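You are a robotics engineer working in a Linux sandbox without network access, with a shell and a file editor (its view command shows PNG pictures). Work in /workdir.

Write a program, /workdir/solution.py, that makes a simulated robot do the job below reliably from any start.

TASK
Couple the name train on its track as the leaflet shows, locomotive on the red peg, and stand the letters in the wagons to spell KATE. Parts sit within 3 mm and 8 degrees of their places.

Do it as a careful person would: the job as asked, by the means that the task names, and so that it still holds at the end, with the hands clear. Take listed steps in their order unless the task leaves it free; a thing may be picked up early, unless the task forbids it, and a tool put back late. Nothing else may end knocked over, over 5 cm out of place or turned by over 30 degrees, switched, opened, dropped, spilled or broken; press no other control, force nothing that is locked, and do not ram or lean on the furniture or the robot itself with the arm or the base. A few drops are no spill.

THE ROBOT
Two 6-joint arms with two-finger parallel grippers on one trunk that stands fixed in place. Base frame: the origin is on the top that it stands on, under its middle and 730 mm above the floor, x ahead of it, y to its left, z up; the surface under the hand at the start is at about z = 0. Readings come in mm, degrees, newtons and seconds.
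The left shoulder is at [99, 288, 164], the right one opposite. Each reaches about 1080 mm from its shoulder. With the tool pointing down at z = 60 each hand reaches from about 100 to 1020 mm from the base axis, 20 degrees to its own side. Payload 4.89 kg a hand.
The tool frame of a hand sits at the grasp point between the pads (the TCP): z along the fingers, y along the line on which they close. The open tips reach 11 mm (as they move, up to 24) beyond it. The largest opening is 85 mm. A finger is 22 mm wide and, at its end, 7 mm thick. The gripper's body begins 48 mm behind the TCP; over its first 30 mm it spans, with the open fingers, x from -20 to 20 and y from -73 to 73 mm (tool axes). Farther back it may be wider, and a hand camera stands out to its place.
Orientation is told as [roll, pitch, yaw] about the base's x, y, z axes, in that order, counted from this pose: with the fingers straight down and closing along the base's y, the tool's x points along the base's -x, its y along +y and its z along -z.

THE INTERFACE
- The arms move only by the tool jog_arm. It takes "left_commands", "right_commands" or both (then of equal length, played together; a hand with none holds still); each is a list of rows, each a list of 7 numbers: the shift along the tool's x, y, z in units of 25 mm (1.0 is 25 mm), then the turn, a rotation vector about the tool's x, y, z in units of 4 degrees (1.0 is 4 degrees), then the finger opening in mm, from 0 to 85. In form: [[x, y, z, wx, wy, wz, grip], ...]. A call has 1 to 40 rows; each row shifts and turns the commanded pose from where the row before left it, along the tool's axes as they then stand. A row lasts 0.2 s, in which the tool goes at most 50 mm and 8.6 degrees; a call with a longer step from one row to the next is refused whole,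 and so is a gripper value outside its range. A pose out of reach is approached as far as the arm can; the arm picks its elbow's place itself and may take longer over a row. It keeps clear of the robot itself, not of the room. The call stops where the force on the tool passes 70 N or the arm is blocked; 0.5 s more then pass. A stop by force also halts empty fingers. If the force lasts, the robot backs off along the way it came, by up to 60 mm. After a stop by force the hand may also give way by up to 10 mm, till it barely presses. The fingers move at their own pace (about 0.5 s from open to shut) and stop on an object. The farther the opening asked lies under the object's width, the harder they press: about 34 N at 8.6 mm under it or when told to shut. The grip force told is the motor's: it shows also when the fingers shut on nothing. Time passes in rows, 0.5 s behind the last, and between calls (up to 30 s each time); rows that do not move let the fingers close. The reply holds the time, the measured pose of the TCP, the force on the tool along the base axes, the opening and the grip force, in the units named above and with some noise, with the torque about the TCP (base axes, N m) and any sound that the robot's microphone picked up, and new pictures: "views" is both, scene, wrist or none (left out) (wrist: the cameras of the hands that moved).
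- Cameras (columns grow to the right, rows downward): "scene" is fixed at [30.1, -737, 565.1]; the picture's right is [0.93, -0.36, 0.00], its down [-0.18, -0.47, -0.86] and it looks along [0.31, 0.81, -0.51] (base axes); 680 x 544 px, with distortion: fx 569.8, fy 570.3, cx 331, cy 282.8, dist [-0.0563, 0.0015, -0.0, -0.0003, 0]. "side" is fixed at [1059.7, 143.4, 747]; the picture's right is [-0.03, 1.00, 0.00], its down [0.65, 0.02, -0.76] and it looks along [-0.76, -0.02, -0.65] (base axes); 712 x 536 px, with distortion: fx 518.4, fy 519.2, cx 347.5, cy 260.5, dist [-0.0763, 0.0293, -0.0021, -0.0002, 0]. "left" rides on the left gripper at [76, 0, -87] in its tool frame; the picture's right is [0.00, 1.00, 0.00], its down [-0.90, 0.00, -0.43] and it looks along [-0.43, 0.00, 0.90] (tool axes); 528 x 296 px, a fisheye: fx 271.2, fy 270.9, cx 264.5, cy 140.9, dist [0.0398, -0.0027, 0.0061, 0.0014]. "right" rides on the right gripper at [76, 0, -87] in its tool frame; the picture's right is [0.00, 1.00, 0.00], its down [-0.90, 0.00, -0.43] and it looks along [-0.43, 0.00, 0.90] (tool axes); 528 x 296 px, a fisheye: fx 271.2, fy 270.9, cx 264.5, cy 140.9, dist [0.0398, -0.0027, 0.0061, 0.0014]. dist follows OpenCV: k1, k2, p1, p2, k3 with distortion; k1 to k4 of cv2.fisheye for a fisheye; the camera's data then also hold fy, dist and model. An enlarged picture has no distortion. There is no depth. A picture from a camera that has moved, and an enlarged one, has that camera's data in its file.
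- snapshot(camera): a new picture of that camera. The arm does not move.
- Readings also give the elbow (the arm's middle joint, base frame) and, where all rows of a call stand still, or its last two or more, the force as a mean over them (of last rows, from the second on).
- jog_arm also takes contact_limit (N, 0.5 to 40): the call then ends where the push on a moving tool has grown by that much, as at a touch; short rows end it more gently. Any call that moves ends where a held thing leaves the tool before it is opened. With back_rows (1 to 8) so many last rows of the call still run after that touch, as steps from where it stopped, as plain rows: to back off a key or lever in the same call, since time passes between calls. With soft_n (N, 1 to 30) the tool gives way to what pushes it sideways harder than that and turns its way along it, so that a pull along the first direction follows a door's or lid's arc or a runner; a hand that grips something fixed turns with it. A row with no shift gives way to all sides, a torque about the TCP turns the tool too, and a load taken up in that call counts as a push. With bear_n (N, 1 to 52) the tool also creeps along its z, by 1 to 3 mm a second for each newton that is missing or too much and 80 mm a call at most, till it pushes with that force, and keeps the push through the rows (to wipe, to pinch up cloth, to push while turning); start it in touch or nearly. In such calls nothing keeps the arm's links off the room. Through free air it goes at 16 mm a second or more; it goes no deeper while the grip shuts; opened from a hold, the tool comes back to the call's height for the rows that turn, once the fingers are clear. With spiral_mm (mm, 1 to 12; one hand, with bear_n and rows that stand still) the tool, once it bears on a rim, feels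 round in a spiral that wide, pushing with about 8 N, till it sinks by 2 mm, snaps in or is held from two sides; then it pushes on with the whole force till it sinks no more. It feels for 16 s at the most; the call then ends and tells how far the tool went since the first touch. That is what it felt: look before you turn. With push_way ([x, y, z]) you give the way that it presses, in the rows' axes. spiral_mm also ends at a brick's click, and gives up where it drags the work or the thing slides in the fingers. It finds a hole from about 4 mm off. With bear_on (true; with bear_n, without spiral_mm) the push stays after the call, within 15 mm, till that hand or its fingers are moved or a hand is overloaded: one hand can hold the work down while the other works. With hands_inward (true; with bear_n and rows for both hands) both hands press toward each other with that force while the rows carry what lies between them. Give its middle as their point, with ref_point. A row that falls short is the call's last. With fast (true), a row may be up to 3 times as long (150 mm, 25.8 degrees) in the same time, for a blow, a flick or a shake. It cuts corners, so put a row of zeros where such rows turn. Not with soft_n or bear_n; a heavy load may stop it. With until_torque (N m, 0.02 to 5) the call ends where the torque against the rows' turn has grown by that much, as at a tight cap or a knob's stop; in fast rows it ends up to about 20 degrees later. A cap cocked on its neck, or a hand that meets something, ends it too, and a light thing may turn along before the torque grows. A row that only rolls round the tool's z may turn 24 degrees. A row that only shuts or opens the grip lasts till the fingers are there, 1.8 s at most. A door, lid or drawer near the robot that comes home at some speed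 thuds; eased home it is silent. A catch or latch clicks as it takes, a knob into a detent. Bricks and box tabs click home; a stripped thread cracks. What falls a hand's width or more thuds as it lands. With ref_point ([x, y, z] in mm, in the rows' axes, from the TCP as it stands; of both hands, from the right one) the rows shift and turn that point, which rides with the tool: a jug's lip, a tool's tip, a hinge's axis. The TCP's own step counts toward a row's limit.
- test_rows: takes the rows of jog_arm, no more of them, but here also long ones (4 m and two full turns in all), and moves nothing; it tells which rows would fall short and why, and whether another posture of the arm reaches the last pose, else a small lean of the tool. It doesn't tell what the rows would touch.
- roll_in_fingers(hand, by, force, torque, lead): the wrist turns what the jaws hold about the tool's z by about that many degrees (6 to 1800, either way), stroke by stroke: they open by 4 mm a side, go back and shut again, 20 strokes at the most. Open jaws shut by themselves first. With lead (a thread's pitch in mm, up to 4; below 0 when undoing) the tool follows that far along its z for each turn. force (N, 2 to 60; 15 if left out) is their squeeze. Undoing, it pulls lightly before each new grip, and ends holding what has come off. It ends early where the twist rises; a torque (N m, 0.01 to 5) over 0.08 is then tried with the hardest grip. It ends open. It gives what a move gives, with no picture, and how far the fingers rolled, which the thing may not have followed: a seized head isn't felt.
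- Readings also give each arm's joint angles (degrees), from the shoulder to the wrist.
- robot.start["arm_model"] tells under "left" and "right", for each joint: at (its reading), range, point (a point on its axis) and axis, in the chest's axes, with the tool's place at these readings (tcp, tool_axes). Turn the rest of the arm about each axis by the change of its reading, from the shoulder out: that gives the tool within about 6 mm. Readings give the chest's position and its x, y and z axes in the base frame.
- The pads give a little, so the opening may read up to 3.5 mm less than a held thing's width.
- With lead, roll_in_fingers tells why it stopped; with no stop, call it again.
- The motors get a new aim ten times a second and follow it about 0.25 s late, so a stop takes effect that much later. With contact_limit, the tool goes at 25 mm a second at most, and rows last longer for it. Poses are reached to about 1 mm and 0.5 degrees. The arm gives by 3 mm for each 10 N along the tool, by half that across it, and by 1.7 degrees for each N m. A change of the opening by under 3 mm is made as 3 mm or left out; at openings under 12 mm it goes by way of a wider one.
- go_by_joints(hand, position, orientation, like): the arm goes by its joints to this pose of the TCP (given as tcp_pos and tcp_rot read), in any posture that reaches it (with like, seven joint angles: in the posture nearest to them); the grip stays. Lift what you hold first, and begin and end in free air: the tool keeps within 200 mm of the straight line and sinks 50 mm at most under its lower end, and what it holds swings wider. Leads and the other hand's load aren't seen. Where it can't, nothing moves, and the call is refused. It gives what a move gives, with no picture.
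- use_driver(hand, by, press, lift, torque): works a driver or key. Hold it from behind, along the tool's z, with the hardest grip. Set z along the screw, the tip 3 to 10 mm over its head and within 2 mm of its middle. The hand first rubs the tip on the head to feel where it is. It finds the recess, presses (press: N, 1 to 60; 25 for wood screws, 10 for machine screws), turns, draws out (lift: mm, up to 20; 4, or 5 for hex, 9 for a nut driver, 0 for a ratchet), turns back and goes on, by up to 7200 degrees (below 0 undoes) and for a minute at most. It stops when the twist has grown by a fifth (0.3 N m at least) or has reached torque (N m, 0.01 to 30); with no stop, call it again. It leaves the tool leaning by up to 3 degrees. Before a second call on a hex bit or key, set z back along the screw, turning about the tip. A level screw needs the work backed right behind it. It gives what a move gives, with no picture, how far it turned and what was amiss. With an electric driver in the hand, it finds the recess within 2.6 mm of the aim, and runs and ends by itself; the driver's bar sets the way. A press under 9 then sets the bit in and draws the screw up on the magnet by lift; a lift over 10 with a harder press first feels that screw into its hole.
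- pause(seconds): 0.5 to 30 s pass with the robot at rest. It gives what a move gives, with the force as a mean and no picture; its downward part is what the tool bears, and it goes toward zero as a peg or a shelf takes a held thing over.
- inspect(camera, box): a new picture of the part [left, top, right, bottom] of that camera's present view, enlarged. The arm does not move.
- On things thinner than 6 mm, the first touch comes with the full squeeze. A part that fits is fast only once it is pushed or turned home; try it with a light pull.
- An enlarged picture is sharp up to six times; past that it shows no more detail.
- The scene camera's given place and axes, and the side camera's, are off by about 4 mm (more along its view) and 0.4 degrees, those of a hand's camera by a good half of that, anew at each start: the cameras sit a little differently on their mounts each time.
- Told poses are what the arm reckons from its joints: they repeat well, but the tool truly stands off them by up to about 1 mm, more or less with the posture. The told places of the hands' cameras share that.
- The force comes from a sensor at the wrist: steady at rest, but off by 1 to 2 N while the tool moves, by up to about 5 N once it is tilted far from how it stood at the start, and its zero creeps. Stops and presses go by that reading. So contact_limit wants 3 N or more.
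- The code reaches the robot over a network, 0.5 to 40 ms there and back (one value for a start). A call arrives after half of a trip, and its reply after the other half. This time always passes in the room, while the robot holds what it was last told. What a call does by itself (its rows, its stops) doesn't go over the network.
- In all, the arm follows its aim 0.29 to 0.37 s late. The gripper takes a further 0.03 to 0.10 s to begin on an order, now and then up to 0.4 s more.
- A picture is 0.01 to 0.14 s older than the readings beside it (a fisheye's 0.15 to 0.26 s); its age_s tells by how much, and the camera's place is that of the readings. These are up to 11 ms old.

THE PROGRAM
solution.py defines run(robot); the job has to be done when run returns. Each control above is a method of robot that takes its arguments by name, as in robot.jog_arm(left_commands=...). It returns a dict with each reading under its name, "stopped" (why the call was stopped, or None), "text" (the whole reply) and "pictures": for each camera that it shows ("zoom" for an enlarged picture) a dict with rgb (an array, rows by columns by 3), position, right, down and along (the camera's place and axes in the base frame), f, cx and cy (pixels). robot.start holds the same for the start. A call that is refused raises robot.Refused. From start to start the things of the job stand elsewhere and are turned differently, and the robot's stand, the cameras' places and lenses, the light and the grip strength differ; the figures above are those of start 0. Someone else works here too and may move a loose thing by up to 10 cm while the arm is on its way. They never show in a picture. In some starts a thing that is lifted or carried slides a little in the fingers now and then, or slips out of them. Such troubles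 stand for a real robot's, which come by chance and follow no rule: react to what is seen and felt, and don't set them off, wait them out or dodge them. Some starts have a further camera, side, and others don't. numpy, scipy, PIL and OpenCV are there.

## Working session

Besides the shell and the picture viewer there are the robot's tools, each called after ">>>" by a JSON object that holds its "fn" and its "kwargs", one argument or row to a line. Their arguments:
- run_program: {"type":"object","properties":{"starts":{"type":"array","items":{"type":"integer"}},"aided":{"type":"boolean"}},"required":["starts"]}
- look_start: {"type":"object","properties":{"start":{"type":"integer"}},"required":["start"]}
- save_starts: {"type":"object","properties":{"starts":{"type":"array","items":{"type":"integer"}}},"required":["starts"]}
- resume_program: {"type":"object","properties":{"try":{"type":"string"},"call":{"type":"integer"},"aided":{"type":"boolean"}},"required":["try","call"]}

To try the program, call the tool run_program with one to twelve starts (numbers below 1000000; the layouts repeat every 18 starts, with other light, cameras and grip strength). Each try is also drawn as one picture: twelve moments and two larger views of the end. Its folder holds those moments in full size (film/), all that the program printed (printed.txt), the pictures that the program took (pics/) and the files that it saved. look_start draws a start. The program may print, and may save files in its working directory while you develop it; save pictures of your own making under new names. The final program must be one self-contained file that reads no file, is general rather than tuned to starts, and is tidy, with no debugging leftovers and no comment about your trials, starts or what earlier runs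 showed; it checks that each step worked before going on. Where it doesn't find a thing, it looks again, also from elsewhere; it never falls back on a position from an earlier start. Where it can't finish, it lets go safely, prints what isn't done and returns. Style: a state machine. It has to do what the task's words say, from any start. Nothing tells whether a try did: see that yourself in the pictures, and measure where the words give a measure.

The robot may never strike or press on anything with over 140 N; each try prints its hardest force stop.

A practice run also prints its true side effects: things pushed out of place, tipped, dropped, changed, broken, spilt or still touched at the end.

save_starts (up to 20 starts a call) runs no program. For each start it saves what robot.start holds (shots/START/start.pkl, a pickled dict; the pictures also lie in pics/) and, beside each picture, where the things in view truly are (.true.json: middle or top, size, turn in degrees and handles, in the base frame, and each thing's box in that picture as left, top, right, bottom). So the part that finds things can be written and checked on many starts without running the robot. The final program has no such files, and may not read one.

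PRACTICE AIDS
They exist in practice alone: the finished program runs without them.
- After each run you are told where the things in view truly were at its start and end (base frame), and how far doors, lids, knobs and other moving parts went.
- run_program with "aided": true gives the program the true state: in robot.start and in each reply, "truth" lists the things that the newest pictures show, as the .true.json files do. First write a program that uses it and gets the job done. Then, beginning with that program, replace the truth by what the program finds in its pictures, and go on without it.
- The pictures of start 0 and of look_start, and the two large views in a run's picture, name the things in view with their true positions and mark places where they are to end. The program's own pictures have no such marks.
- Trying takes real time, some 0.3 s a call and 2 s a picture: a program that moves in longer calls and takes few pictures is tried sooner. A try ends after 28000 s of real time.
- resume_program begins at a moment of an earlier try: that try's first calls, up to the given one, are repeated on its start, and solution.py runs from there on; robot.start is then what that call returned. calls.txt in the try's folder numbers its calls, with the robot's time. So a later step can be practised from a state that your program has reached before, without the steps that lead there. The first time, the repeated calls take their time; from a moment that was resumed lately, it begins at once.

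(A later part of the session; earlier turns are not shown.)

```bash
cd /workdir && cat src/d_arm.py
```

```text
# -------------------------------------------------------------------------------------- arms

DOWN = np.diag([-1.0, 1.0, -1.0])
WIDE_OPEN = 85.0
LONGEST_ROW = (46.0, 8.2)


def finger_reach(width):
    """How far the finger tips stand beyond the TCP at this opening."""
    return np.sqrt(57.15 ** 2 - (width / 2 - 5) ** 2) - 32.3


def hand_body(width):
    """The gripper in its tool frame, for what it hides from its own camera."""
    inner, tip = width / 2, finger_reach(width)
    solids = [Solid(None, box((-38, 38), (-45, 45), (-150, -75))), Solid(None, box((-20, 20), (-35, 35), (-75, -48)))]
    for side in (-1, 1):
        joint = box((-15, 15), (inner + 2, inner + 28), (tip - 34,))
        pieces = (box((-11.5, 11.5), (inner, inner + 8), (tip - 39, tip + 0.7)),
                  np.vstack([box((-8, 8), (inner + 7, inner + 15), (tip - 4,)), joint]),
                  np.vstack([box((-20, 20), (5, 73), (-70,)), joint]))
        solids += [Solid(None, piece * (1, side, 1)) for piece in pieces]
    return Body(solids)


@functools.cache
def finger_balls(width):
    """Balls that fill the two fingers, in the tool frame."""
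    inner, tip = width / 2, finger_reach(width)
    finger = np.vstack([beads((-8, inner + 3.5, tip - back), (8, inner + 3.5, tip - back), 3.5, 4) for back in (3.3, 10, 18, 28)]
                       + [beads((-3, inner + 10, tip - back), (3, inner + 10, tip - back), radius, 2)
                          for back, radius in ((10, 5), (20, 7))]
                       + [beads((0, inner + 14, tip - 36), (0, inner / 3 + 38, -52), 16, 3)])
    return np.vstack([finger, finger * (1, -1, 1, 1)])


PALM_BALLS = np.vstack([beads((0, -45, -66), (0, 45, -66), 22, 5), beads((0, 0, -102), (0, 0, -135), 42, 2),
                        beads((-40, -8, -92), (-40, 8, -92), 18, 2), beads((-40, 0, -110), (60, 0, -110), 20, 2),
                        beads((83, -8, -99), (83, 8, -99), 21, 2)])


@dataclass
class Posture:
    """An arm at one tool pose: the balls that fill its fixed end, its forearm and its wrist."""
    root: np.ndarray
    forearm: np.ndarray
    wrist: np.ndarray
    stretch: float


@dataclass
class Screen:
    """Balls that stand in the way of sight."""
    balls: np.ndarray

    def hides(self, points, eye):
        offsets = self.balls[:, :3] - eye
        along = (unit(points - eye) @ offsets.T).clip(0, np.linalg.norm(points - eye, axis=1, keepdims=True))
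        nearest = unit(points - eye)[:, None] * along[..., None]
        return (np.linalg.norm(nearest - offsets, axis=2) < self.balls[:, 3]).any(1)


class Linkage:
    """The geometry of one arm, in the elbow-up posture that it starts in."""

    def __init__(self, start, side):
        model = start['arm_model'][side]
        foot, shoulder, _, elbow, bend, twist, _ = np.array(model['point']) + start['chest position']
        inward = unit(shoulder - foot)
        wrist = np.array(model['point'][6]) + start['chest position']
        tcp = np.array(model['tcp']) + start['chest position']
        self.sign = 1 if side == 'left' else -1
        self.foot = foot
        self.shoulder_offset = (shoulder - foot) @ inward
        self.wrist_offset = (twist - foot) @ inward
        self.upper = np.linalg.norm(np.cross(elbow - shoulder, inward))
        self.lower = np.linalg.norm(np.cross(bend - elbow, inward))
        self.knuckle = (wrist - twist) @ unit(model['axis'][5]) * self.sign
        self.tool = (tcp - twist) @ np.array(model['tool_axes'][2])

    def axes(self, wrist, pointing):
        """The arm's forward and inward directions and the axis of its fifth joint."""
        x, y = (wrist - self.foot)[:2]
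        heading = np.arctan2(y, x) + self.sign * np.arcsin(min(1, self.wrist_offset / np.hypot(x, y)))
        forward = np.array([np.cos(heading), np.sin(heading), 0])
        right = np.array([forward[1], -forward[0], 0])
        return forward, self.sign * right, unit(np.cross(right, pointing))

    def coordinates(self, tool):
        """A tool pose as the wrist's bearing, radius and height, the pointing direction and the spin."""
        wrist = tool[:3, 3] - self.tool * tool[:3, 2]
        fifth = self.axes(wrist, tool[:3, 2])[2]
        x, y = (wrist - self.foot)[:2]
        spin = np.arctan2(-fifth @ tool[:3, 1], -fifth @ tool[:3, 0])
        return np.r_[np.arctan2(y, x), np.hypot(x, y), wrist[2], tool[:3, 2], spin]

    def tool_pose(self, coordinates):
        bearing, radius, height, *pointing, spin = coordinates
        pointing = unit(pointing)
        wrist = np.r_[self.foot[:2] + radius * np.array([np.cos(bearing), np.sin(bearing)]), height]
        fifth = self.axes(wrist, pointing)[2]
        x = np.sin(spin) * np.cross(pointing, fifth) - np.cos(spin) * fifth
        return pose(wrist + self.tool * pointing, np.c_[x, np.cross(pointing, x), pointing])

    def posture(self, tool):
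        """The Posture for a tool pose, or None where the joints do not reach it."""
        pointing = tool[:3, 2]
        wrist = tool[:3, 3] - self.tool * pointing
        forward, inward, fifth = self.axes(wrist, pointing)
        twist = wrist - self.knuckle * fifth
        bend = twist - self.wrist_offset * inward
        out, up = (bend - self.foot) @ forward, bend[2] - self.foot[2]
        span = np.hypot(out, up)
        if (not 140 < span < self.upper + self.lower - 14 or (wrist - self.foot) @ forward < 60
                or abs(pointing @ inward) > 0.93 or fifth @ tool[:3, 0] > np.cos(np.radians(9))):
            return None
        rise = np.arctan2(up, out) + np.arccos((self.upper ** 2 + span ** 2 - self.lower ** 2) / (2 * self.upper * span))
        elbow = self.foot + self.upper * (np.cos(rise) * forward + np.sin(rise) * Z)
        side = self.shoulder_offset * inward
        root = [beads(self.foot * (1, 1, 0.1), self.foot * (1, 1, 0.4), 72, 2), beads(self.foot * (1, 1, 0.7), self.foot * (1, 1, 1.1), 62, 2),
                beads(self.foot + side / 2, self.foot + side, 64, 2), beads(self.foot + side, elbow + side, 54, 9)]
        forearm = [beads(elbow + side, elbow, 60, 3), beads(elbow, bend, 42, 10)]
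        wrists = [beads(bend - 15 * inward, twist, 42, 4), beads(twist - 15 * fifth, wrist, 42, 3),
                  beads(wrist - 15 * pointing, wrist + 80 * pointing, 42, 3)]
        return Posture(np.vstack(root), np.vstack(forearm), np.vstack(wrists), span / (self.upper + self.lower))

    def effort(self, start, end):
        """About how many rows the way from start to end takes."""
        change = np.abs(self.coordinates(end) - self.coordinates(start))
        return max(gap(start, end)[0] / LONGEST_ROW[0], np.degrees(change[[0, 3, 4, 5, 6]].sum()) / LONGEST_ROW[1])

    def route(self, start, end):
        """Tool poses from start to end that swing round the arm's foot and keep the last joint in range."""
        stations = np.linspace(self.coordinates(start), self.coordinates(end), int(4 * self.effort(start, end)) + 2)
        poses = [start, *map(self.tool_pose, stations[1:-1]), end]
        poses = [p for a, b in zip(poses, poses[1:]) for p in line(a, b)]
        kept = [start]
        for here, following in zip(poses, poses[1:]):
            if not within(kept[-1], following, *LONGEST_ROW):
                kept.append(here)
        return kept[1:] + [end]


def carried(p, balls):
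    return np.c_[apply(p, balls[:, :3]), balls[:, 3]]


def room_between(a, b):
    return (cdist(a[:, :3], b[:, :3]) - a[:, 3:] - b[:, 3]).min()


def line(start, end, step=35.0):
    """Poses along the straight way from start to end, at most step mm and 8 degrees apart."""
    twist = to_twist(inverse(start) @ end)
    count = int(max(np.linalg.norm(twist[:3]) / step, np.linalg.norm(twist[3:]) / 8)) + 1
    return [start @ from_twist(twist * (i + 1) / count) for i in range(count)]


def backed(tool, distance):
    return shifted(tool, -distance * tool[:3, 2])


class Mishap(Exception):
    """A step did not go as planned."""


class Hand:
    """One arm with its gripper and its camera; load is the thing it holds, at hold in the tool's frame."""

    def __init__(self, robot, side):
        self.robot, self.side = robot, side
        self.linkage = Linkage(robot.start, side)
        self.load = self.hold = None
        self.opening, self.offset = WIDE_OPEN, np.zeros(3)
        self.read(robot.start)
        self.aim = self.tool
        self.lens = robot.start['pictures'][side]
        axes = Rotation.from_matrix(np.array([self.lens[name] for name in ('right', 'down', 'along')]).T).as_matrix()
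        self.mount = inverse(self.tool) @ pose(self.lens['position'], axes)
        self.rest = pose((125, 150 * self.linkage.sign, 650), turn(Z, -50 * self.linkage.sign) @ DOWN)
        self.halfway = pose((310, 60 * self.linkage.sign, 240), DOWN)
        self.balls_at_rest = self.balls(self.rest)

    def read(self, reply):
        rotation = Rotation.from_euler('xyz', reply[self.side + '_tcp_rot'], degrees=True).as_matrix()
        self.tool = pose(reply[self.side + '_tcp_pos'] + self.offset, rotation @ DOWN)
        self.time = reply['time_s']
        self.width = float(np.clip(reply[self.side + '_gripper_width'], 0, WIDE_OPEN))
        if self.load:
            self.load.pose = self.tool @ self.hold

    def rows(self, path):
        twists = [to_twist(inverse(a) @ b) for a, b in zip([self.aim, *path], path)]
        return {self.side + '_commands': [[*map(float, twist / np.repeat([25, 4], 3)), float(self.opening)] for twist in twists]}

    def reaches(self, path):
        """Whether the robot says that it can follow this path."""
        try:
            reply = self.robot.test_rows(**self.rows([path[i] for i in np.unique(np.linspace(0, len(path) - 1, 40).astype(int))]))
        except self.robot.Refused:
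            return False
        return 'fall short' not in reply['text']

    def follow(self, path, **options):
        """Moves the tool along the path and lets it settle; tells whether it got to the end."""
        path = [*path, path[-1], path[-1]]
        for first in range(0, len(path), 40):
            stretch = path[first:first + 40]
            reply = self.robot.jog_arm(**self.rows(stretch), **options)
            self.read(reply)
            self.aim = stretch[-1] if within(stretch[-1], self.tool, 0.9, 0.5) and not reply['stopped'] else self.tool
            if reply['stopped'] or not within(stretch[-1], self.tool, 5, 3):
                return False
        return True

    def feel_to(self, goal, step, force=8.0):
        """Goes straight to the goal unless it touches something; tells how far short it ended."""
        self.follow(line(self.aim, goal, step), contact_limit=force)
        return np.linalg.norm(self.tool[:3, 3] - goal[:3, 3])

    def grip(self, opening):
        self.opening = opening
        self.read(self.robot.jog_arm(**self.rows([self.aim])))

    def take(self, thing, hold):
        self.load, self.hold, thing.pose = thing, hold, self.tool @ hold

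    def balls(self, tool):
        posture = self.linkage.posture(tool)
        balls = [carried(tool, np.vstack([finger_balls(round(self.width)), PALM_BALLS]))]
        return np.vstack(balls + ([posture.root, posture.forearm, posture.wrist] if posture else []))

    def aiming_at(self, target, direction, distance, over):
        """The tool pose from which the camera looks this way at the target; over turns the hand about."""
        right = unit(np.cross(Z, direction)) * (1 if over else -1)
        camera = pose(target - distance * direction, np.c_[right, np.cross(direction, right), direction])
        return camera @ pose(rotation=turn(X, -9)) @ inverse(self.mount)

    def view(self, target, radius, blockers):
        """An enlarged picture of what lies within this radius of the target."""
        local = apply(inverse(self.tool @ self.mount), target)
        size = np.array(self.lens['rgb'].shape[1::-1])
        half = int(np.clip(self.lens['f'] * np.arctan2(radius, np.linalg.norm(local)), 44, size[1] // 2))
        middle = (self.lens['cx'], self.lens['cy']) + self.lens['f'] * np.radians(angle_between(local, Z)) * unit(local[:2])
        middle = np.clip(middle.round(), half, size - half)
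        reply = self.robot.inspect(camera=self.side, box=[int(v) for v in (*(middle - half), *(middle + half))])
        own = Thing('hand', self.tool, hand_body(self.width))
        return View(reply['pictures']['zoom'], self.tool @ self.mount, [own, *blockers])

    def calibrate(self, track, looks):
        """Corrects the camera's mount so that these (camera pose, track as seen) agree; returns the track's pose.

        The arm's readings get an offset by which the red peg stays where it is known, so both arms agree on it.
        """
        def misfits(values):
            twist, place = values[:6], nudged(track.pose, values[6:], track.landmark)
            rows = [twist / np.repeat([2.5, 0.3], 3), np.r_[place[2, 3] / 0.6, place[:2, 2] / 0.002]]
            for camera, seen in looks:
                corrected = camera @ from_twist(twist) @ inverse(camera) @ seen.pose
                scale = np.linalg.cholesky(seen.spread + ARM_ERROR / 2)
                rows.append(np.linalg.solve(scale, offset_of(corrected, place, track.landmark)))
            return np.concatenate(rows)

        values = least_squares(misfits, np.zeros(12), loss='soft_l1', f_scale=2.0).x
        self.mount = self.mount @ from_twist(values[:6])
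        found = nudged(track.pose, values[6:], track.landmark)
        shift = np.r_[track.landmark[:2], track.shape.landmark[2]] - apply(found, track.shape.landmark)
        self.offset, self.linkage.foot = self.offset + shift, self.linkage.foot + shift
        self.aim, self.tool = shifted(self.aim, shift), shifted(self.tool, shift)
        return shifted(found, shift)


@dataclass(eq=False)
class Grasp:
    """A way to hold a part: the tool's pose in the part's frame, the width held, and how ill it is liked."""
    tool: np.ndarray
    width: float
    opening: float
    cost: float

    def likeness(self, other):
        """From 0 to 3: whether both close the same way, come to the same place, and open as wide."""
        same_place = np.exp(-np.linalg.norm((self.tool - other.tool)[:3, 2:] * (30, 1)) / 8)
        return abs(self.tool[:3, 1] @ other.tool[:3, 1]) + same_place + (self.opening == other.opening)


def grasps_at(tip, axis, pointing, width, cost):
    """The fingers close along the axis with their tips at this place, opened wide or narrowly before."""
    tool = pose(tip - finger_reach(width) * pointing, np.c_[np.cross(axis, pointing), axis, pointing])
    return [Grasp(tool, width, min(width + play, WIDE_OPEN), cost + extra) for play, extra in ((22, 0), (11, 1))]


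# Each grip: the axis along which the fingers close, the width held, where the tips go, the way they point,
# by how much they may lean from that, and its cost. A part's first grip is the usual one; the others
# come in aslant, to turn a part that has fallen over.
ASLANT, ANY_LEAN = -Y - Z, (-15, 15, -28, 28)


def letter_grips(top):
    """Grips by a letter's faces, and from its foot to its top, which lies so far to the side."""
    return [(Y, 8, (0, 0, 20), -Z, ANY_LEAN, 0), (Y, 8, (0, 0, 22), -X - Z, (-10, 10), 4),
            (Y, 8, (0, 0, 28), Z - X, (), 5), (Z, 51, (top - 4, 4.5, 25.5), -X - Y, (), 6)]


GRIPS = {
    'wagon': [(Y, 26, (0, 0, 19.5), -Z, (*ANY_LEAN, -40, 40), 0),
              (X, 46, (0, 5, 25.5), ASLANT, (-4, -12), 5), (X, 73.9, (-1, -6.5, 18), Z - Y, (-10, 10), 5)],
    'locomotive': [(Y, 23.2, (-7, 0, 21.5), -Z, (-15, -28), 0),
                   (X, 64.2, (-0.2, -1.5, 32), ASLANT, (-11, 11), 5), (X, 65, (0, -2.5, 45.5), Z - Y, (), 5)],
    'K': letter_grips(9) + [(X, 34, (0, 4.5, 42.5), ASLANT, (), 5)],
    'A': letter_grips(0),
    'T': letter_grips(0) + [(X, 34, (0, 4.5, 39.5), ASLANT, (), 5)],
    'E': letter_grips(0) + [(X, 30, (0, 4.5, 39.5), ASLANT, (), 5)]}


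@functools.cache
def grasps_of(kind):
    """A part's grips from either side, with each lean, and with the camera either way."""
    grasps = []
    for axis, width, tip, way, leans, cost in GRIPS[kind]:
        mirrors = itertools.product(*((1, -1) if share else (1,) for share in way[:2]), (1,))
        for mirror, lean, sense in itertools.product(mirrors, (0, *leans), (1, -1)):
            pointing = turn(axis, lean) @ unit(way) * mirror
            lifted = (tip - 9 * abs(np.sin(np.radians(lean))) * unit(way)) * mirror
            unliked = 0 if cost else 3 * (sense < 0) if kind in HITCH else sense > 0
            grasps += grasps_at(lifted, sense * axis, pointing, width, cost + abs(lean) / 12 + unliked)
    return grasps


@functools.cache
def pinches_of(kind):
    """Grasps all round a part, wherever the pads find seats opposite each other; they take it out of a tight place."""
    shape, grasps = SHAPES[kind], []
    for axis, angle in itertools.product((X, Y, Z), range(0, 360, 15)):
        pointing = turn(axis, angle) @ np.roll(axis, 1)
        frame = np.c_[np.cross(axis, pointing), axis, pointing]
        points = np.vstack([shape.edges, shape.skin]) @ frame
        for across, depth in itertools.product(np.arange(points[:, 0].min(), points[:, 0].max() + 1, 6), (7, 14)):
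            strip = points[np.abs(points[:, 0] - across) < 12]
            tip = strip[:, 2].min() + depth
            between = strip[strip[:, 2] < tip + 1]
            low, high = between[:, 1].min(), between[:, 1].max()
            padded = between[(np.abs(between[:, 0] - across) < 10) & (between[:, 2] < tip - 1)]
            seats = [padded[np.abs(padded[:, 1] - side) < 0.5][:, ::2] for side in (low, high)]
            if (7 < high - low < WIDE_OPEN - 10 and all(map(len, seats)) and cdist(*seats).min() < 0.15 * (high - low)
                    and min(cdist(seat, seat).max() for seat in seats) > 4):
                middle = frame @ (across, (low + high) / 2, tip)
                cost = 10 + np.linalg.norm(middle - shape.middle) / 15 - depth / 7
                grasps += [grasp for sense in (1, -1) for grasp in grasps_at(middle, sense * axis, pointing, round(high - low), cost)]
    return grasps
```

```bash
cd /workdir && cat src/e_cell.py
```

```text
# ------------------------------------------------------------------------------------- train

STEPS = ['locomotive'] + ['wagon'] * len(WORD) + list(WORD)
TRACK_SLACK = [1.5, 1.5, 0.7, 0.15, 0.1, 0.25]
PLAY = [2.5, 0.7, 0.3, 0.4, 0.3, 1.2]
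SEATED = spread_of([1.5, 1.5, 1.5, 2, 2, 2])


class Train:
    """The track and the parts that are in their places on it, by the number of their step."""

    def __init__(self, track):
        self.track, self.anchor, self.parts = track, track.pose, {}

    @staticmethod
    def step_before(step):
        """The step whose part the one of this step is joined to; below zero for the track."""
        return step - (len(WORD) if STEPS[step] in WORD else 1)

    def is_ready_for(self, step):
        return step not in self.parts and (step == 0 or self.step_before(step) in self.parts)

    def goal(self, step):
        """Where the part of a step belongs: on the track with its ring on the last peg, or in its wagon's slot."""
        support = self.parts.get(self.step_before(step))
        if STEPS[step] in WORD:
            return support.pose @ pose(SLOT_FLOOR * Z)
        ring = np.array([TRACK_PEG + 2 * sum(HITCH[kind] for kind in STEPS[:step]), 0, GROOVE_FLOOR])
        if support:
            peg_at = apply(inverse(self.track.pose) @ support.pose, HITCH[support.kind] * X)
            ring[:2] = np.clip(ring[0], peg_at[0] - 0.3, peg_at[0] + 0.3), peg_at[1] / 2
        return self.track.pose @ pose(ring + HITCH[STEPS[step]] * X)

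    def is_home(self, step, part):
        return within(self.goal(step), part.pose, 2.0 if part.kind in HITCH else 3.5, 5)

    def move_to(self, where):
        """Takes the track, with all that is on it, to be at this pose."""
        change = where @ inverse(self.track.pose)
        for thing in (self.track, *self.parts.values()):
            thing.pose = change @ thing.pose

    def measure_track(self, view):
        """The track as a picture of its peg shows it. Its long edges fit anywhere, so all places along it are tried."""
        seen = view.find(self.track, [self.track.pose], 12, spread_of([20, 20, 6, 1, 1, 3]), 1)
        return best_of(view.fit(self.track, spread_of([1] * 6), seen.pose @ pose(along * X)) for along in range(-21, 22, 3))

    def sight(self, view, step):
        """Measures the track and what the part of this step is joined to; tells whether they are as known."""
        axes, before = self.anchor[:3, :3], self.step_before(step)
        seen = view.fit(self.track, spread_of(TRACK_SLACK, axes), self.anchor)
        found = seen.merit > GOOD_ENOUGH
        if found:
            self.move_to(seen.pose)
        if before in self.parts:
            support = self.parts[before]
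            seen = view.fit(support, spread_of(PLAY, axes), self.goal(before))
            if seen.merit > GOOD_ENOUGH:
                # The track's long edges do not tell where along it the camera is, but a vehicle does.
                self.move_to(shifted(self.track.pose, axes[:, 0] * (axes[:, 0] @ (seen.middle - support.middle))))
                support.pose = seen.pose
            found = seen.merit > GOOD_ENOUGH or found and seen.shown < 0.3
        return found

    def shows_home(self, view, step, part):
        """Whether the picture shows this part in the place of this step, and the right way round."""
        view.blockers.append(part)
        self.sight(view, step)
        seen = view.fit(part, SEATED, self.goal(step))
        from_the_side = abs(unit(view.eye - seen.middle) @ seen.pose[:3, 1]) > 0.25
        if seen.merit < PLAIN or (from_the_side and part.kind not in TWO_FACED
                                  and view.fit(part, SEATED, seen.half_turned()).merit > seen.merit + 0.05):
            return False
        part.pose = seen.pose
        return self.is_home(step, part)

    def take_out(self, step):
        """Strikes a part from the train, with all that is joined to it; returns these parts."""
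        joined = [later for later in self.parts if self.step_before(later) == step]
        return [self.parts.pop(step)] + [part for later in joined for part in self.take_out(later)]


# --------------------------------------------------------------------------------- workplace

TRAVEL_HEIGHT = 92.0
MOST_WAYS = 4
ALL_ROUND = np.arange(0, 360, 30)
FIRST_VIEWS = [(445, 0), (215, 0), (215, 210), (445, 210), (445, 420), (215, 420),
               (445, -210), (215, -210), (215, -420), (445, -420)]
FURTHER_VIEWS = list(itertools.product((100, 330, 570), range(-525, 526, 210)))
BOARD_VIEWS = np.array([(330, -330, 0), (330, 330, 0)])
SPOTS = list(itertools.product(range(180, 560, 30), range(-420, 421, 30)))
MAST = beads((-35, 0, 20), (-35, 0, 800), 3, 40)


class Workplace:
    """What is known of the table, and how the hands get about on it without touching anything."""

    def __init__(self, robot):
        self.hands = [Hand(robot, side) for side in ('left', 'right')]
        self.leaflet = self.train = None
        self.loose, self.boards = [], []
        self.clutter = {}
        self.used_eyes = []

    @property
    def fixtures(self):
        train = [self.train.track, *self.train.parts.values()] if self.train else []
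        return train + ([self.leaflet] if self.leaflet else [])

    @property
    def time(self):
        return max(hand.time for hand in self.hands)

    @property
    def loads(self):
        return [hand.load for hand in self.hands if hand.load]

    @property
    def loose_parts(self):
        return [thing for thing in self.loose if thing.kind in STEPS]

    def other(self, hand):
        return self.hands[hand is self.hands[0]]

    def room(self, hand, tool, opening, load=(), absent=None, handled=None):
        """How much more room than it needs the arm has at this pose, with the other arm at rest.

        load holds the balls of what is carried, in the tool's frame. The absent thing counts as gone,
        and the fingers may touch the handled one, but not the boards beside it.
        """
        posture = hand.linkage.posture(tool)
        if posture is None:
            return -np.inf
        fingers, palm = carried(tool, np.vstack([finger_balls(round(opening)), *load])), carried(tool, PALM_BALLS)
        gripper, arm = np.vstack([fingers, palm]), np.vstack([palm, posture.wrist, posture.forearm])
        rooms = [room_between(gripper, posture.root) - 22, room_between(posture.wrist, posture.root) - 30,
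                 room_between(np.vstack([fingers, arm]), self.other(hand).balls_at_rest) - 25, room_between(arm, MAST),
                 room_between(gripper, posture.forearm), (arm[:, 2] - arm[:, 3]).min() - BOARD_HEIGHT - 4]
        for thing in self.fixtures + self.loose + (self.boards if handled else []):
            if thing is not absent:
                rooms.append(thing.room_to(arm) - (9 if thing is self.leaflet else 6))
                if thing is not handled:
                    rooms.append(thing.room_to(fingers) - (5 if thing is self.leaflet else 1))
        return min(rooms)

    def ways(self, hand, start, goal, opening, load=(), absent=None):
        """Clear paths that rise from start, cross above the parts and come down on the goal, the lowest first."""
        def raised(tool, height):
            balls = carried(tool, np.vstack([finger_balls(round(opening)), PALM_BALLS, *load]))
            return shifted(tool, max(0.0, height - (balls[:, 2] - balls[:, 3]).min()) * Z)

        def is_clear(path, least, load):
            return all(self.room(hand, tool, opening, load, absent) >= least for tool in path)

        if hand.linkage.posture(goal) is None:
            return
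        leaving, arriving = (min(0.0, self.room(hand, tool, opening, (), absent) - 1) for tool in (start, goal))
        for extra, detour in ((8, False), (50, False), (130, False), (8, True), (220, False), (50, True), (320, False)):
            up, over = raised(start, TRAVEL_HEIGHT + extra), raised(goal, TRAVEL_HEIGHT + extra)
            stations = [up, hand.halfway, over] if detour else [up, over]
            cross = [tool for a, b in zip(stations, stations[1:]) for tool in hand.linkage.route(a, b)]
            rise, sink = line(start, up), line(over, goal)
            if (all(raised(tool, TRAVEL_HEIGHT)[2, 3] == tool[2, 3] for tool in cross)
                    and is_clear(cross, min(leaving, arriving), load) and is_clear(rise, leaving, ()) and is_clear(sink, arriving, ())):
                yield rise + [up] + cross + [over] + sink

    def travel(self, hand, goal):
        """Takes the hand to the goal; tells whether there was a way."""
        other = self.other(hand)
        if goal is not hand.rest:
            self.park(other)
        load = [carried(inverse(hand.tool), hand.load.balls)] if hand.load else []
        for path in itertools.islice(self.ways(hand, hand.aim, goal, max(hand.width, hand.opening), load), MOST_WAYS):
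            apart = min(room_between(hand.balls(tool), other.balls(other.tool)) for tool in path[::-2])
            if apart > 10 and hand.reaches(path):
                if not hand.follow(path):
                    raise Mishap('the arm was stopped on its way')
                return True
        return False

    def park(self, hand):
        if not within(hand.tool, hand.rest, 10, 10) and not self.travel(hand, hand.rest):
            raise Mishap(f'the {hand.side} arm finds no way to its rest')

    def view(self, hand, target, radius):
        postures = filter(None, (each.linkage.posture(each.tool) for each in self.hands))
        return hand.view(target, radius, [Screen(posture.root) for posture in postures] + self.fixtures + self.loads)

    def look(self, target, radius, distance, slant, bearings=ALL_ROUND, hands=None):
        """Goes to see the target from one of these bearings, by choice from a new place; returns a View or None."""
        def hand_effort(hand):
            at_rest = within(hand.tool, hand.rest, 10, 10)
            return np.linalg.norm(target - hand.linkage.foot) + 250 * at_rest + 1000 * bool(hand.load)

        def tool_effort(tool):
            used = sum(np.linalg.norm(eye - (tool @ hand.mount)[:3, 3]) < 50 for eye in self.used_eyes)
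            return hand.linkage.effort(hand.aim, tool) + angle_between(tool[:3, 2], -Z) / 4 + 50 * used

        for hand in hands or sorted(self.hands, key=hand_effort):
            directions = [turn(Z, bearing) @ turn(Y, slant) @ -Z for bearing in bearings]
            tools = [hand.aiming_at(target, direction, distance, over) for direction in directions for over in (False, True)]
            tools = (tool for tool in sorted(tools, key=tool_effort) if self.sees(hand, tool, target))
            for tool in itertools.islice(tools, 5):
                if self.travel(hand, tool):
                    if not hand.load and hand.opening < WIDE_OPEN:
                        hand.grip(WIDE_OPEN)
                    self.used_eyes.append((hand.tool @ hand.mount)[:3, 3])
                    return self.view(hand, target, radius)
        return None

    def sees(self, hand, tool, target):
        """Whether the hand has room at this pose, and a free sight of the target from there."""
        if self.room(hand, tool, WIDE_OPEN) < 12:
            return False
        sight = beads((tool @ hand.mount)[:3, 3], target, 10, 20)
        arms = np.vstack([hand.linkage.posture(tool).root, self.other(hand).balls_at_rest])
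        return room_between(sight, arms) > 0 and not (self.leaflet and self.leaflet.room_to(sight) < 0)

    def overlook(self, place, slant):
        """Takes note of all that lies round this place on the table; returns the View or None."""
        view = self.look(np.r_[place, 20.0], 175, 450, slant)
        if view:
            self.take_note(view)
            self.clutter.update(view.clutter(SPOTS, 48))
        return view

    def take_note(self, view, sought=None):
        """Brings the list of loose things up to date with a picture, in which the sought one ought to show."""
        shown = [thing for thing in self.loose if thing is sought or view.shows(thing.corners).mean() > 0.9]
        self.loose = [thing for thing in self.loose if thing not in shown]
        again = [view.find(thing, [thing.pose], 8, LOOSE / 4, 1) for thing in shown]
        found = [thing for kind in (*HITCH, *LETTER_PAINTS) for thing in view.discover(kind)]
        for thing in sorted(found + again, key=lambda thing: -thing.merit):
            rivals = [old for old in self.loose if coincide(old, thing) or old.kind == thing.kind != 'wagon']
            if thing.merit > 0.7 * GOOD_ENOUGH and self.is_loose(thing) and all(old.merit < thing.merit for old in rivals):
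                self.loose = [old for old in self.loose if old not in rivals] + [thing]

    def is_loose(self, thing):
        parts = self.train.parts.values() if self.train else []
        return not any(coincide(thing, part) for part in (*parts, *self.loads))

    def topmost(self, part):
        """The loose part that has to be lifted off this one first, else this one itself."""
        for _ in STEPS:
            above = np.insert(apply(part.pose, part.shape.edges) + 6 * Z, 3, 0.0, axis=1)
            part = next((thing for thing in self.loose_parts if thing is not part and thing.room_to(above) < -1.2), part)
        return part

    def avoid(self, place):
        self.clutter = {spot: clutter for spot, clutter in self.clutter.items() if np.linalg.norm(spot - place[:2]) > 70}

    def free_spots(self, near):
        """Places on the table that looked bare and have room round them, the best first."""
        spots = [spot for spot, clutter in self.clutter.items() if clutter < 0.03
                 and all(thing.room_to(np.array([[*spot, 25, 35]])) > 30 for thing in self.fixtures + self.loose)]
        return sorted(spots, key=lambda spot: np.linalg.norm(spot - near[:2]) + 1e4 * self.clutter[spot])


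def coincide(a, b):
    """Whether two sightings are so near that they cannot be two things."""
    return np.linalg.norm(a.middle - b.middle) < (23 if (a.kind in HITCH) == (b.kind in HITCH) else 12)


# ---------------------------------------------------------------------------------- planning

HOVER = 55.0
DRAG = 40.0
MOST_LEAN = 64.0
MOST_DEAD_ENDS = 3


@dataclass
class Plan:
    """How a part is moved: to its place in the train, or first to the pose called stop; a grasp of no width drags it."""
    hand: Hand
    grasp: Grasp
    stop: np.ndarray = None


class Planner:
    """Chooses the hand and the grasp for a part; tried lists (where the part lay, grasp) of earlier plans."""

    def __init__(self, place, part, tried):
        self.place, self.part, self.dead_ends = place, part, Counter()
        self.tried = [grasp for middle, grasp in tried if grasp and np.linalg.norm(middle - part.middle) < 15]

    def plan(self, goal):
        """A way to the goal, else to a stop from which it can be reached; with no goal, to any free spot."""
        return next((plan for plan in self.plans(goal) if self.can_do(plan, goal if plan.stop is None else plan.stop)), None)

    def plans(self, goal):
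        """All plans, the plainest first; where several tries have come to nothing, the others move up."""
        part = self.part
        picks = self.picks(grasps_of(part.kind), part.pose, part)
        if len(self.tried) % 5 == 4:
            yield from self.drags()
        if goal is not None:
            yield from self.direct(picks, goal)
        if len(self.tried) < 2:
            yield from self.indirect(picks, goal)
        picks = sorted(picks + self.picks(pinches_of(part.kind), part.pose, part), key=lambda pick: pick[0])
        yield from self.indirect(picks, goal)
        yield from self.drags()

    def picks(self, grasps, where, handled=None):
        """The hands and grasps that have room at the part in this pose, with what speaks against each."""
        picks = []
        for hand, grasp in itertools.product(self.place.hands, grasps):
            room = self.room_at(hand, grasp, where, grasp.opening, handled)
            if room >= 0:
                cost = grasp.cost + 1.4 * sum(map(grasp.likeness, self.tried)) + 2 * max(0, 1 - room / 8)
                picks.append((cost + self.strain(hand, where @ grasp.tool), hand, grasp))
        return sorted(picks, key=lambda pick: pick[0])

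    def room_at(self, hand, grasp, where, opening, handled=None):
        """The least room that the hand has in coming to the part in this pose and closing on it."""
        tool = where @ grasp.tool
        tips, bottom = carried(tool, finger_balls(grasp.width)), apply(where, self.part.shape.corners)[:, 2].min()
        if angle_between(tool[:3, 2], -Z) > MOST_LEAN or (tips[:, 2] - tips[:, 3]).min() < bottom + 0.5:
            return -np.inf
        room = np.inf
        for back, width in ((0, grasp.width), (0, opening), (HOVER / 2, opening), (HOVER, opening)):
            if room >= 0:
                room = min(room, self.place.room(hand, backed(tool, back), width, (), None if handled else self.part, handled))
        return room

    @staticmethod
    def strain(hand, tool):
        return 6 * max(0, hand.linkage.posture(tool).stretch - 0.6) + max(0, angle_between(tool[:3, 2], -Z) - 25) / 20

    def fits(self, hand, grasp, where):
        """Whether the hand has room to put the part down at this pose and to let go."""
        return self.room_at(hand, grasp, where, grasp.width + 10) >= 0

    def direct(self, picks, goal):
        picks = [(cost + self.strain(hand, goal @ grasp.tool), hand, grasp) for cost, hand, grasp in picks if self.fits(hand, grasp, goal)]
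        return [Plan(hand, grasp) for _, hand, grasp in sorted(picks, key=lambda pick: pick[0])[:12]]

    def lie(self, up):
        """How far the part is from standing when this direction of it points up; a flat letter counts as farther."""
        return angle_between(up, Z) + 60 * abs(up[1]) * (self.part.kind not in HITCH)

    def stops(self, where, picks, spots, worst):
        """For the part in this pose: plans that put it on one of the spots, and the pose in which it then rests.

        The most upright come first. It may be let go a little tipped, the way in which its base is wide, since it rocks back.
        """
        shape, axes = self.part.shape, where[:3, :3]
        for rest in (rest for rest in shape.rests if self.lie(rest) < worst):
            for tip in (0, -19, 19) if abs(rest[1]) < 0.5 and rest[2] > -0.5 else (0,):
                up = turn(X if self.part.kind in HITCH else Y, tip) @ rest
                suited = [(hand, grasp) for _, hand, grasp in picks if angle_between(grasp.tool[:3, 2], -up) < MOST_LEAN]
                for spot, yaw in itertools.product(spots, (0, 45, -45, 90, -90, 135, -135, 180)):
                    stop = shape.lying(spot, turn(Z, yaw) @ swing(axes @ up, Z) @ axes)
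                    promising = [pick for pick in suited if self.dead_ends[pick] < MOST_DEAD_ENDS][:10]
                    plans = (Plan(hand, grasp, stop) for hand, grasp in promising if self.fits(hand, grasp, stop))
                    if plans := list(itertools.islice(plans, 2)):
                        yield plans, shape.lying(spot, swing(stop[:3, :3] @ rest, Z) @ stop[:3, :3])

    def indirect(self, picks, goal=None):
        """Plans that put the part on a free spot: upright if it can be, else nearer to that, else as it lies."""
        part = self.part
        spots = self.place.free_spots(part.middle if goal is None else (part.middle + goal[:3, 3]) / 2)[:12]
        for plans, settled in self.stops(part.pose, picks, spots, self.lie(part.pose[2, :3]) + 25):
            if goal is None or self.leads_on(settled, goal):
                yield from plans

    def leads_on(self, where, goal):
        """Whether the part can be taken from this pose to its goal, or at least be turned toward upright."""
        picks, spot = self.picks(grasps_of(self.part.kind), where), apply(where, self.part.shape.middle)[:2]
        return (any(self.fits(hand, grasp, goal) for _, hand, grasp in picks)
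                or any(self.stops(where, picks, [spot], self.lie(where[2, :3]) - 30)))

    def drags(self):
        """Plans that set the shut fingers on the part and draw it along, to where it has the most room first."""
        def room(shift):
            return min(thing.room_to(part.balls + np.r_[shift, 0]) for thing in others if thing is not part)

        part, place = self.part, self.place
        others = place.fixtures + place.loose + (place.boards if part.corners[:, 2].min() < BOARD_HEIGHT / 2 else [])
        shifts = [DRAG * turn(Z, bearing) @ X for bearing in range(0, 360, 15)]
        shifts = [shift for shift in shifts if min(room(share * shift) for share in (0.2, 0.5, 1)) > min(room(0 * X), 0) - 0.5]
        tops = apply(part.pose, part.shape.skin[part.shape.normals @ part.pose[2, :3] > 0.5])
        for shift in sorted(shifts, key=room, reverse=True)[sum(not grasp.width for grasp in self.tried)::2]:
            grasps = []
            for top, lean, spin in itertools.product(tops[::len(tops) // 12 + 1], (0, 20, 40), range(0, 360, 45)):
                tool = backed(pose(top, turn(np.cross(Z, shift), lean) @ turn(Z, spin) @ DOWN), finger_reach(0))
                tool = shifted(tool, -part.room_to(carried(tool, finger_balls(0))) * Z)
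                grasps.append(Grasp(inverse(part.pose) @ tool, 0, 0.0, np.linalg.norm(top - part.middle - shift / 4) / 6 + lean / 20))
            plans = (Plan(hand, grasp, shifted(part.pose, shift)) for _, hand, grasp in self.picks(grasps, part.pose, part))
            yield from itertools.islice((plan for plan in plans if self.fits(plan.hand, plan.grasp, plan.stop)), 3)

    def can_do(self, plan, where):
        """Whether there are ways to the part and on from there, and the arm reaches all along them."""
        def first_in_reach(paths):
            for path in itertools.islice(paths, MOST_WAYS):
                self.place.park(self.place.other(hand))
                if hand.reaches(path):
                    return path
            return None

        hand, grasp, part = plan.hand, plan.grasp, self.part
        at_part, at_end = part.pose @ grasp.tool, where @ grasp.tool
        above, load = backed(at_part, HOVER), [carried(inverse(at_part), part.balls)]
        there = first_in_reach(way + line(above, at_part) for way in self.place.ways(hand, hand.aim, above, grasp.opening))
        self.dead_ends[hand, grasp] += 1 if there else MOST_DEAD_ENDS
        return there and first_in_reach(there + way for way in self.place.ways(hand, at_part, at_end, grasp.width, load, part))
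```

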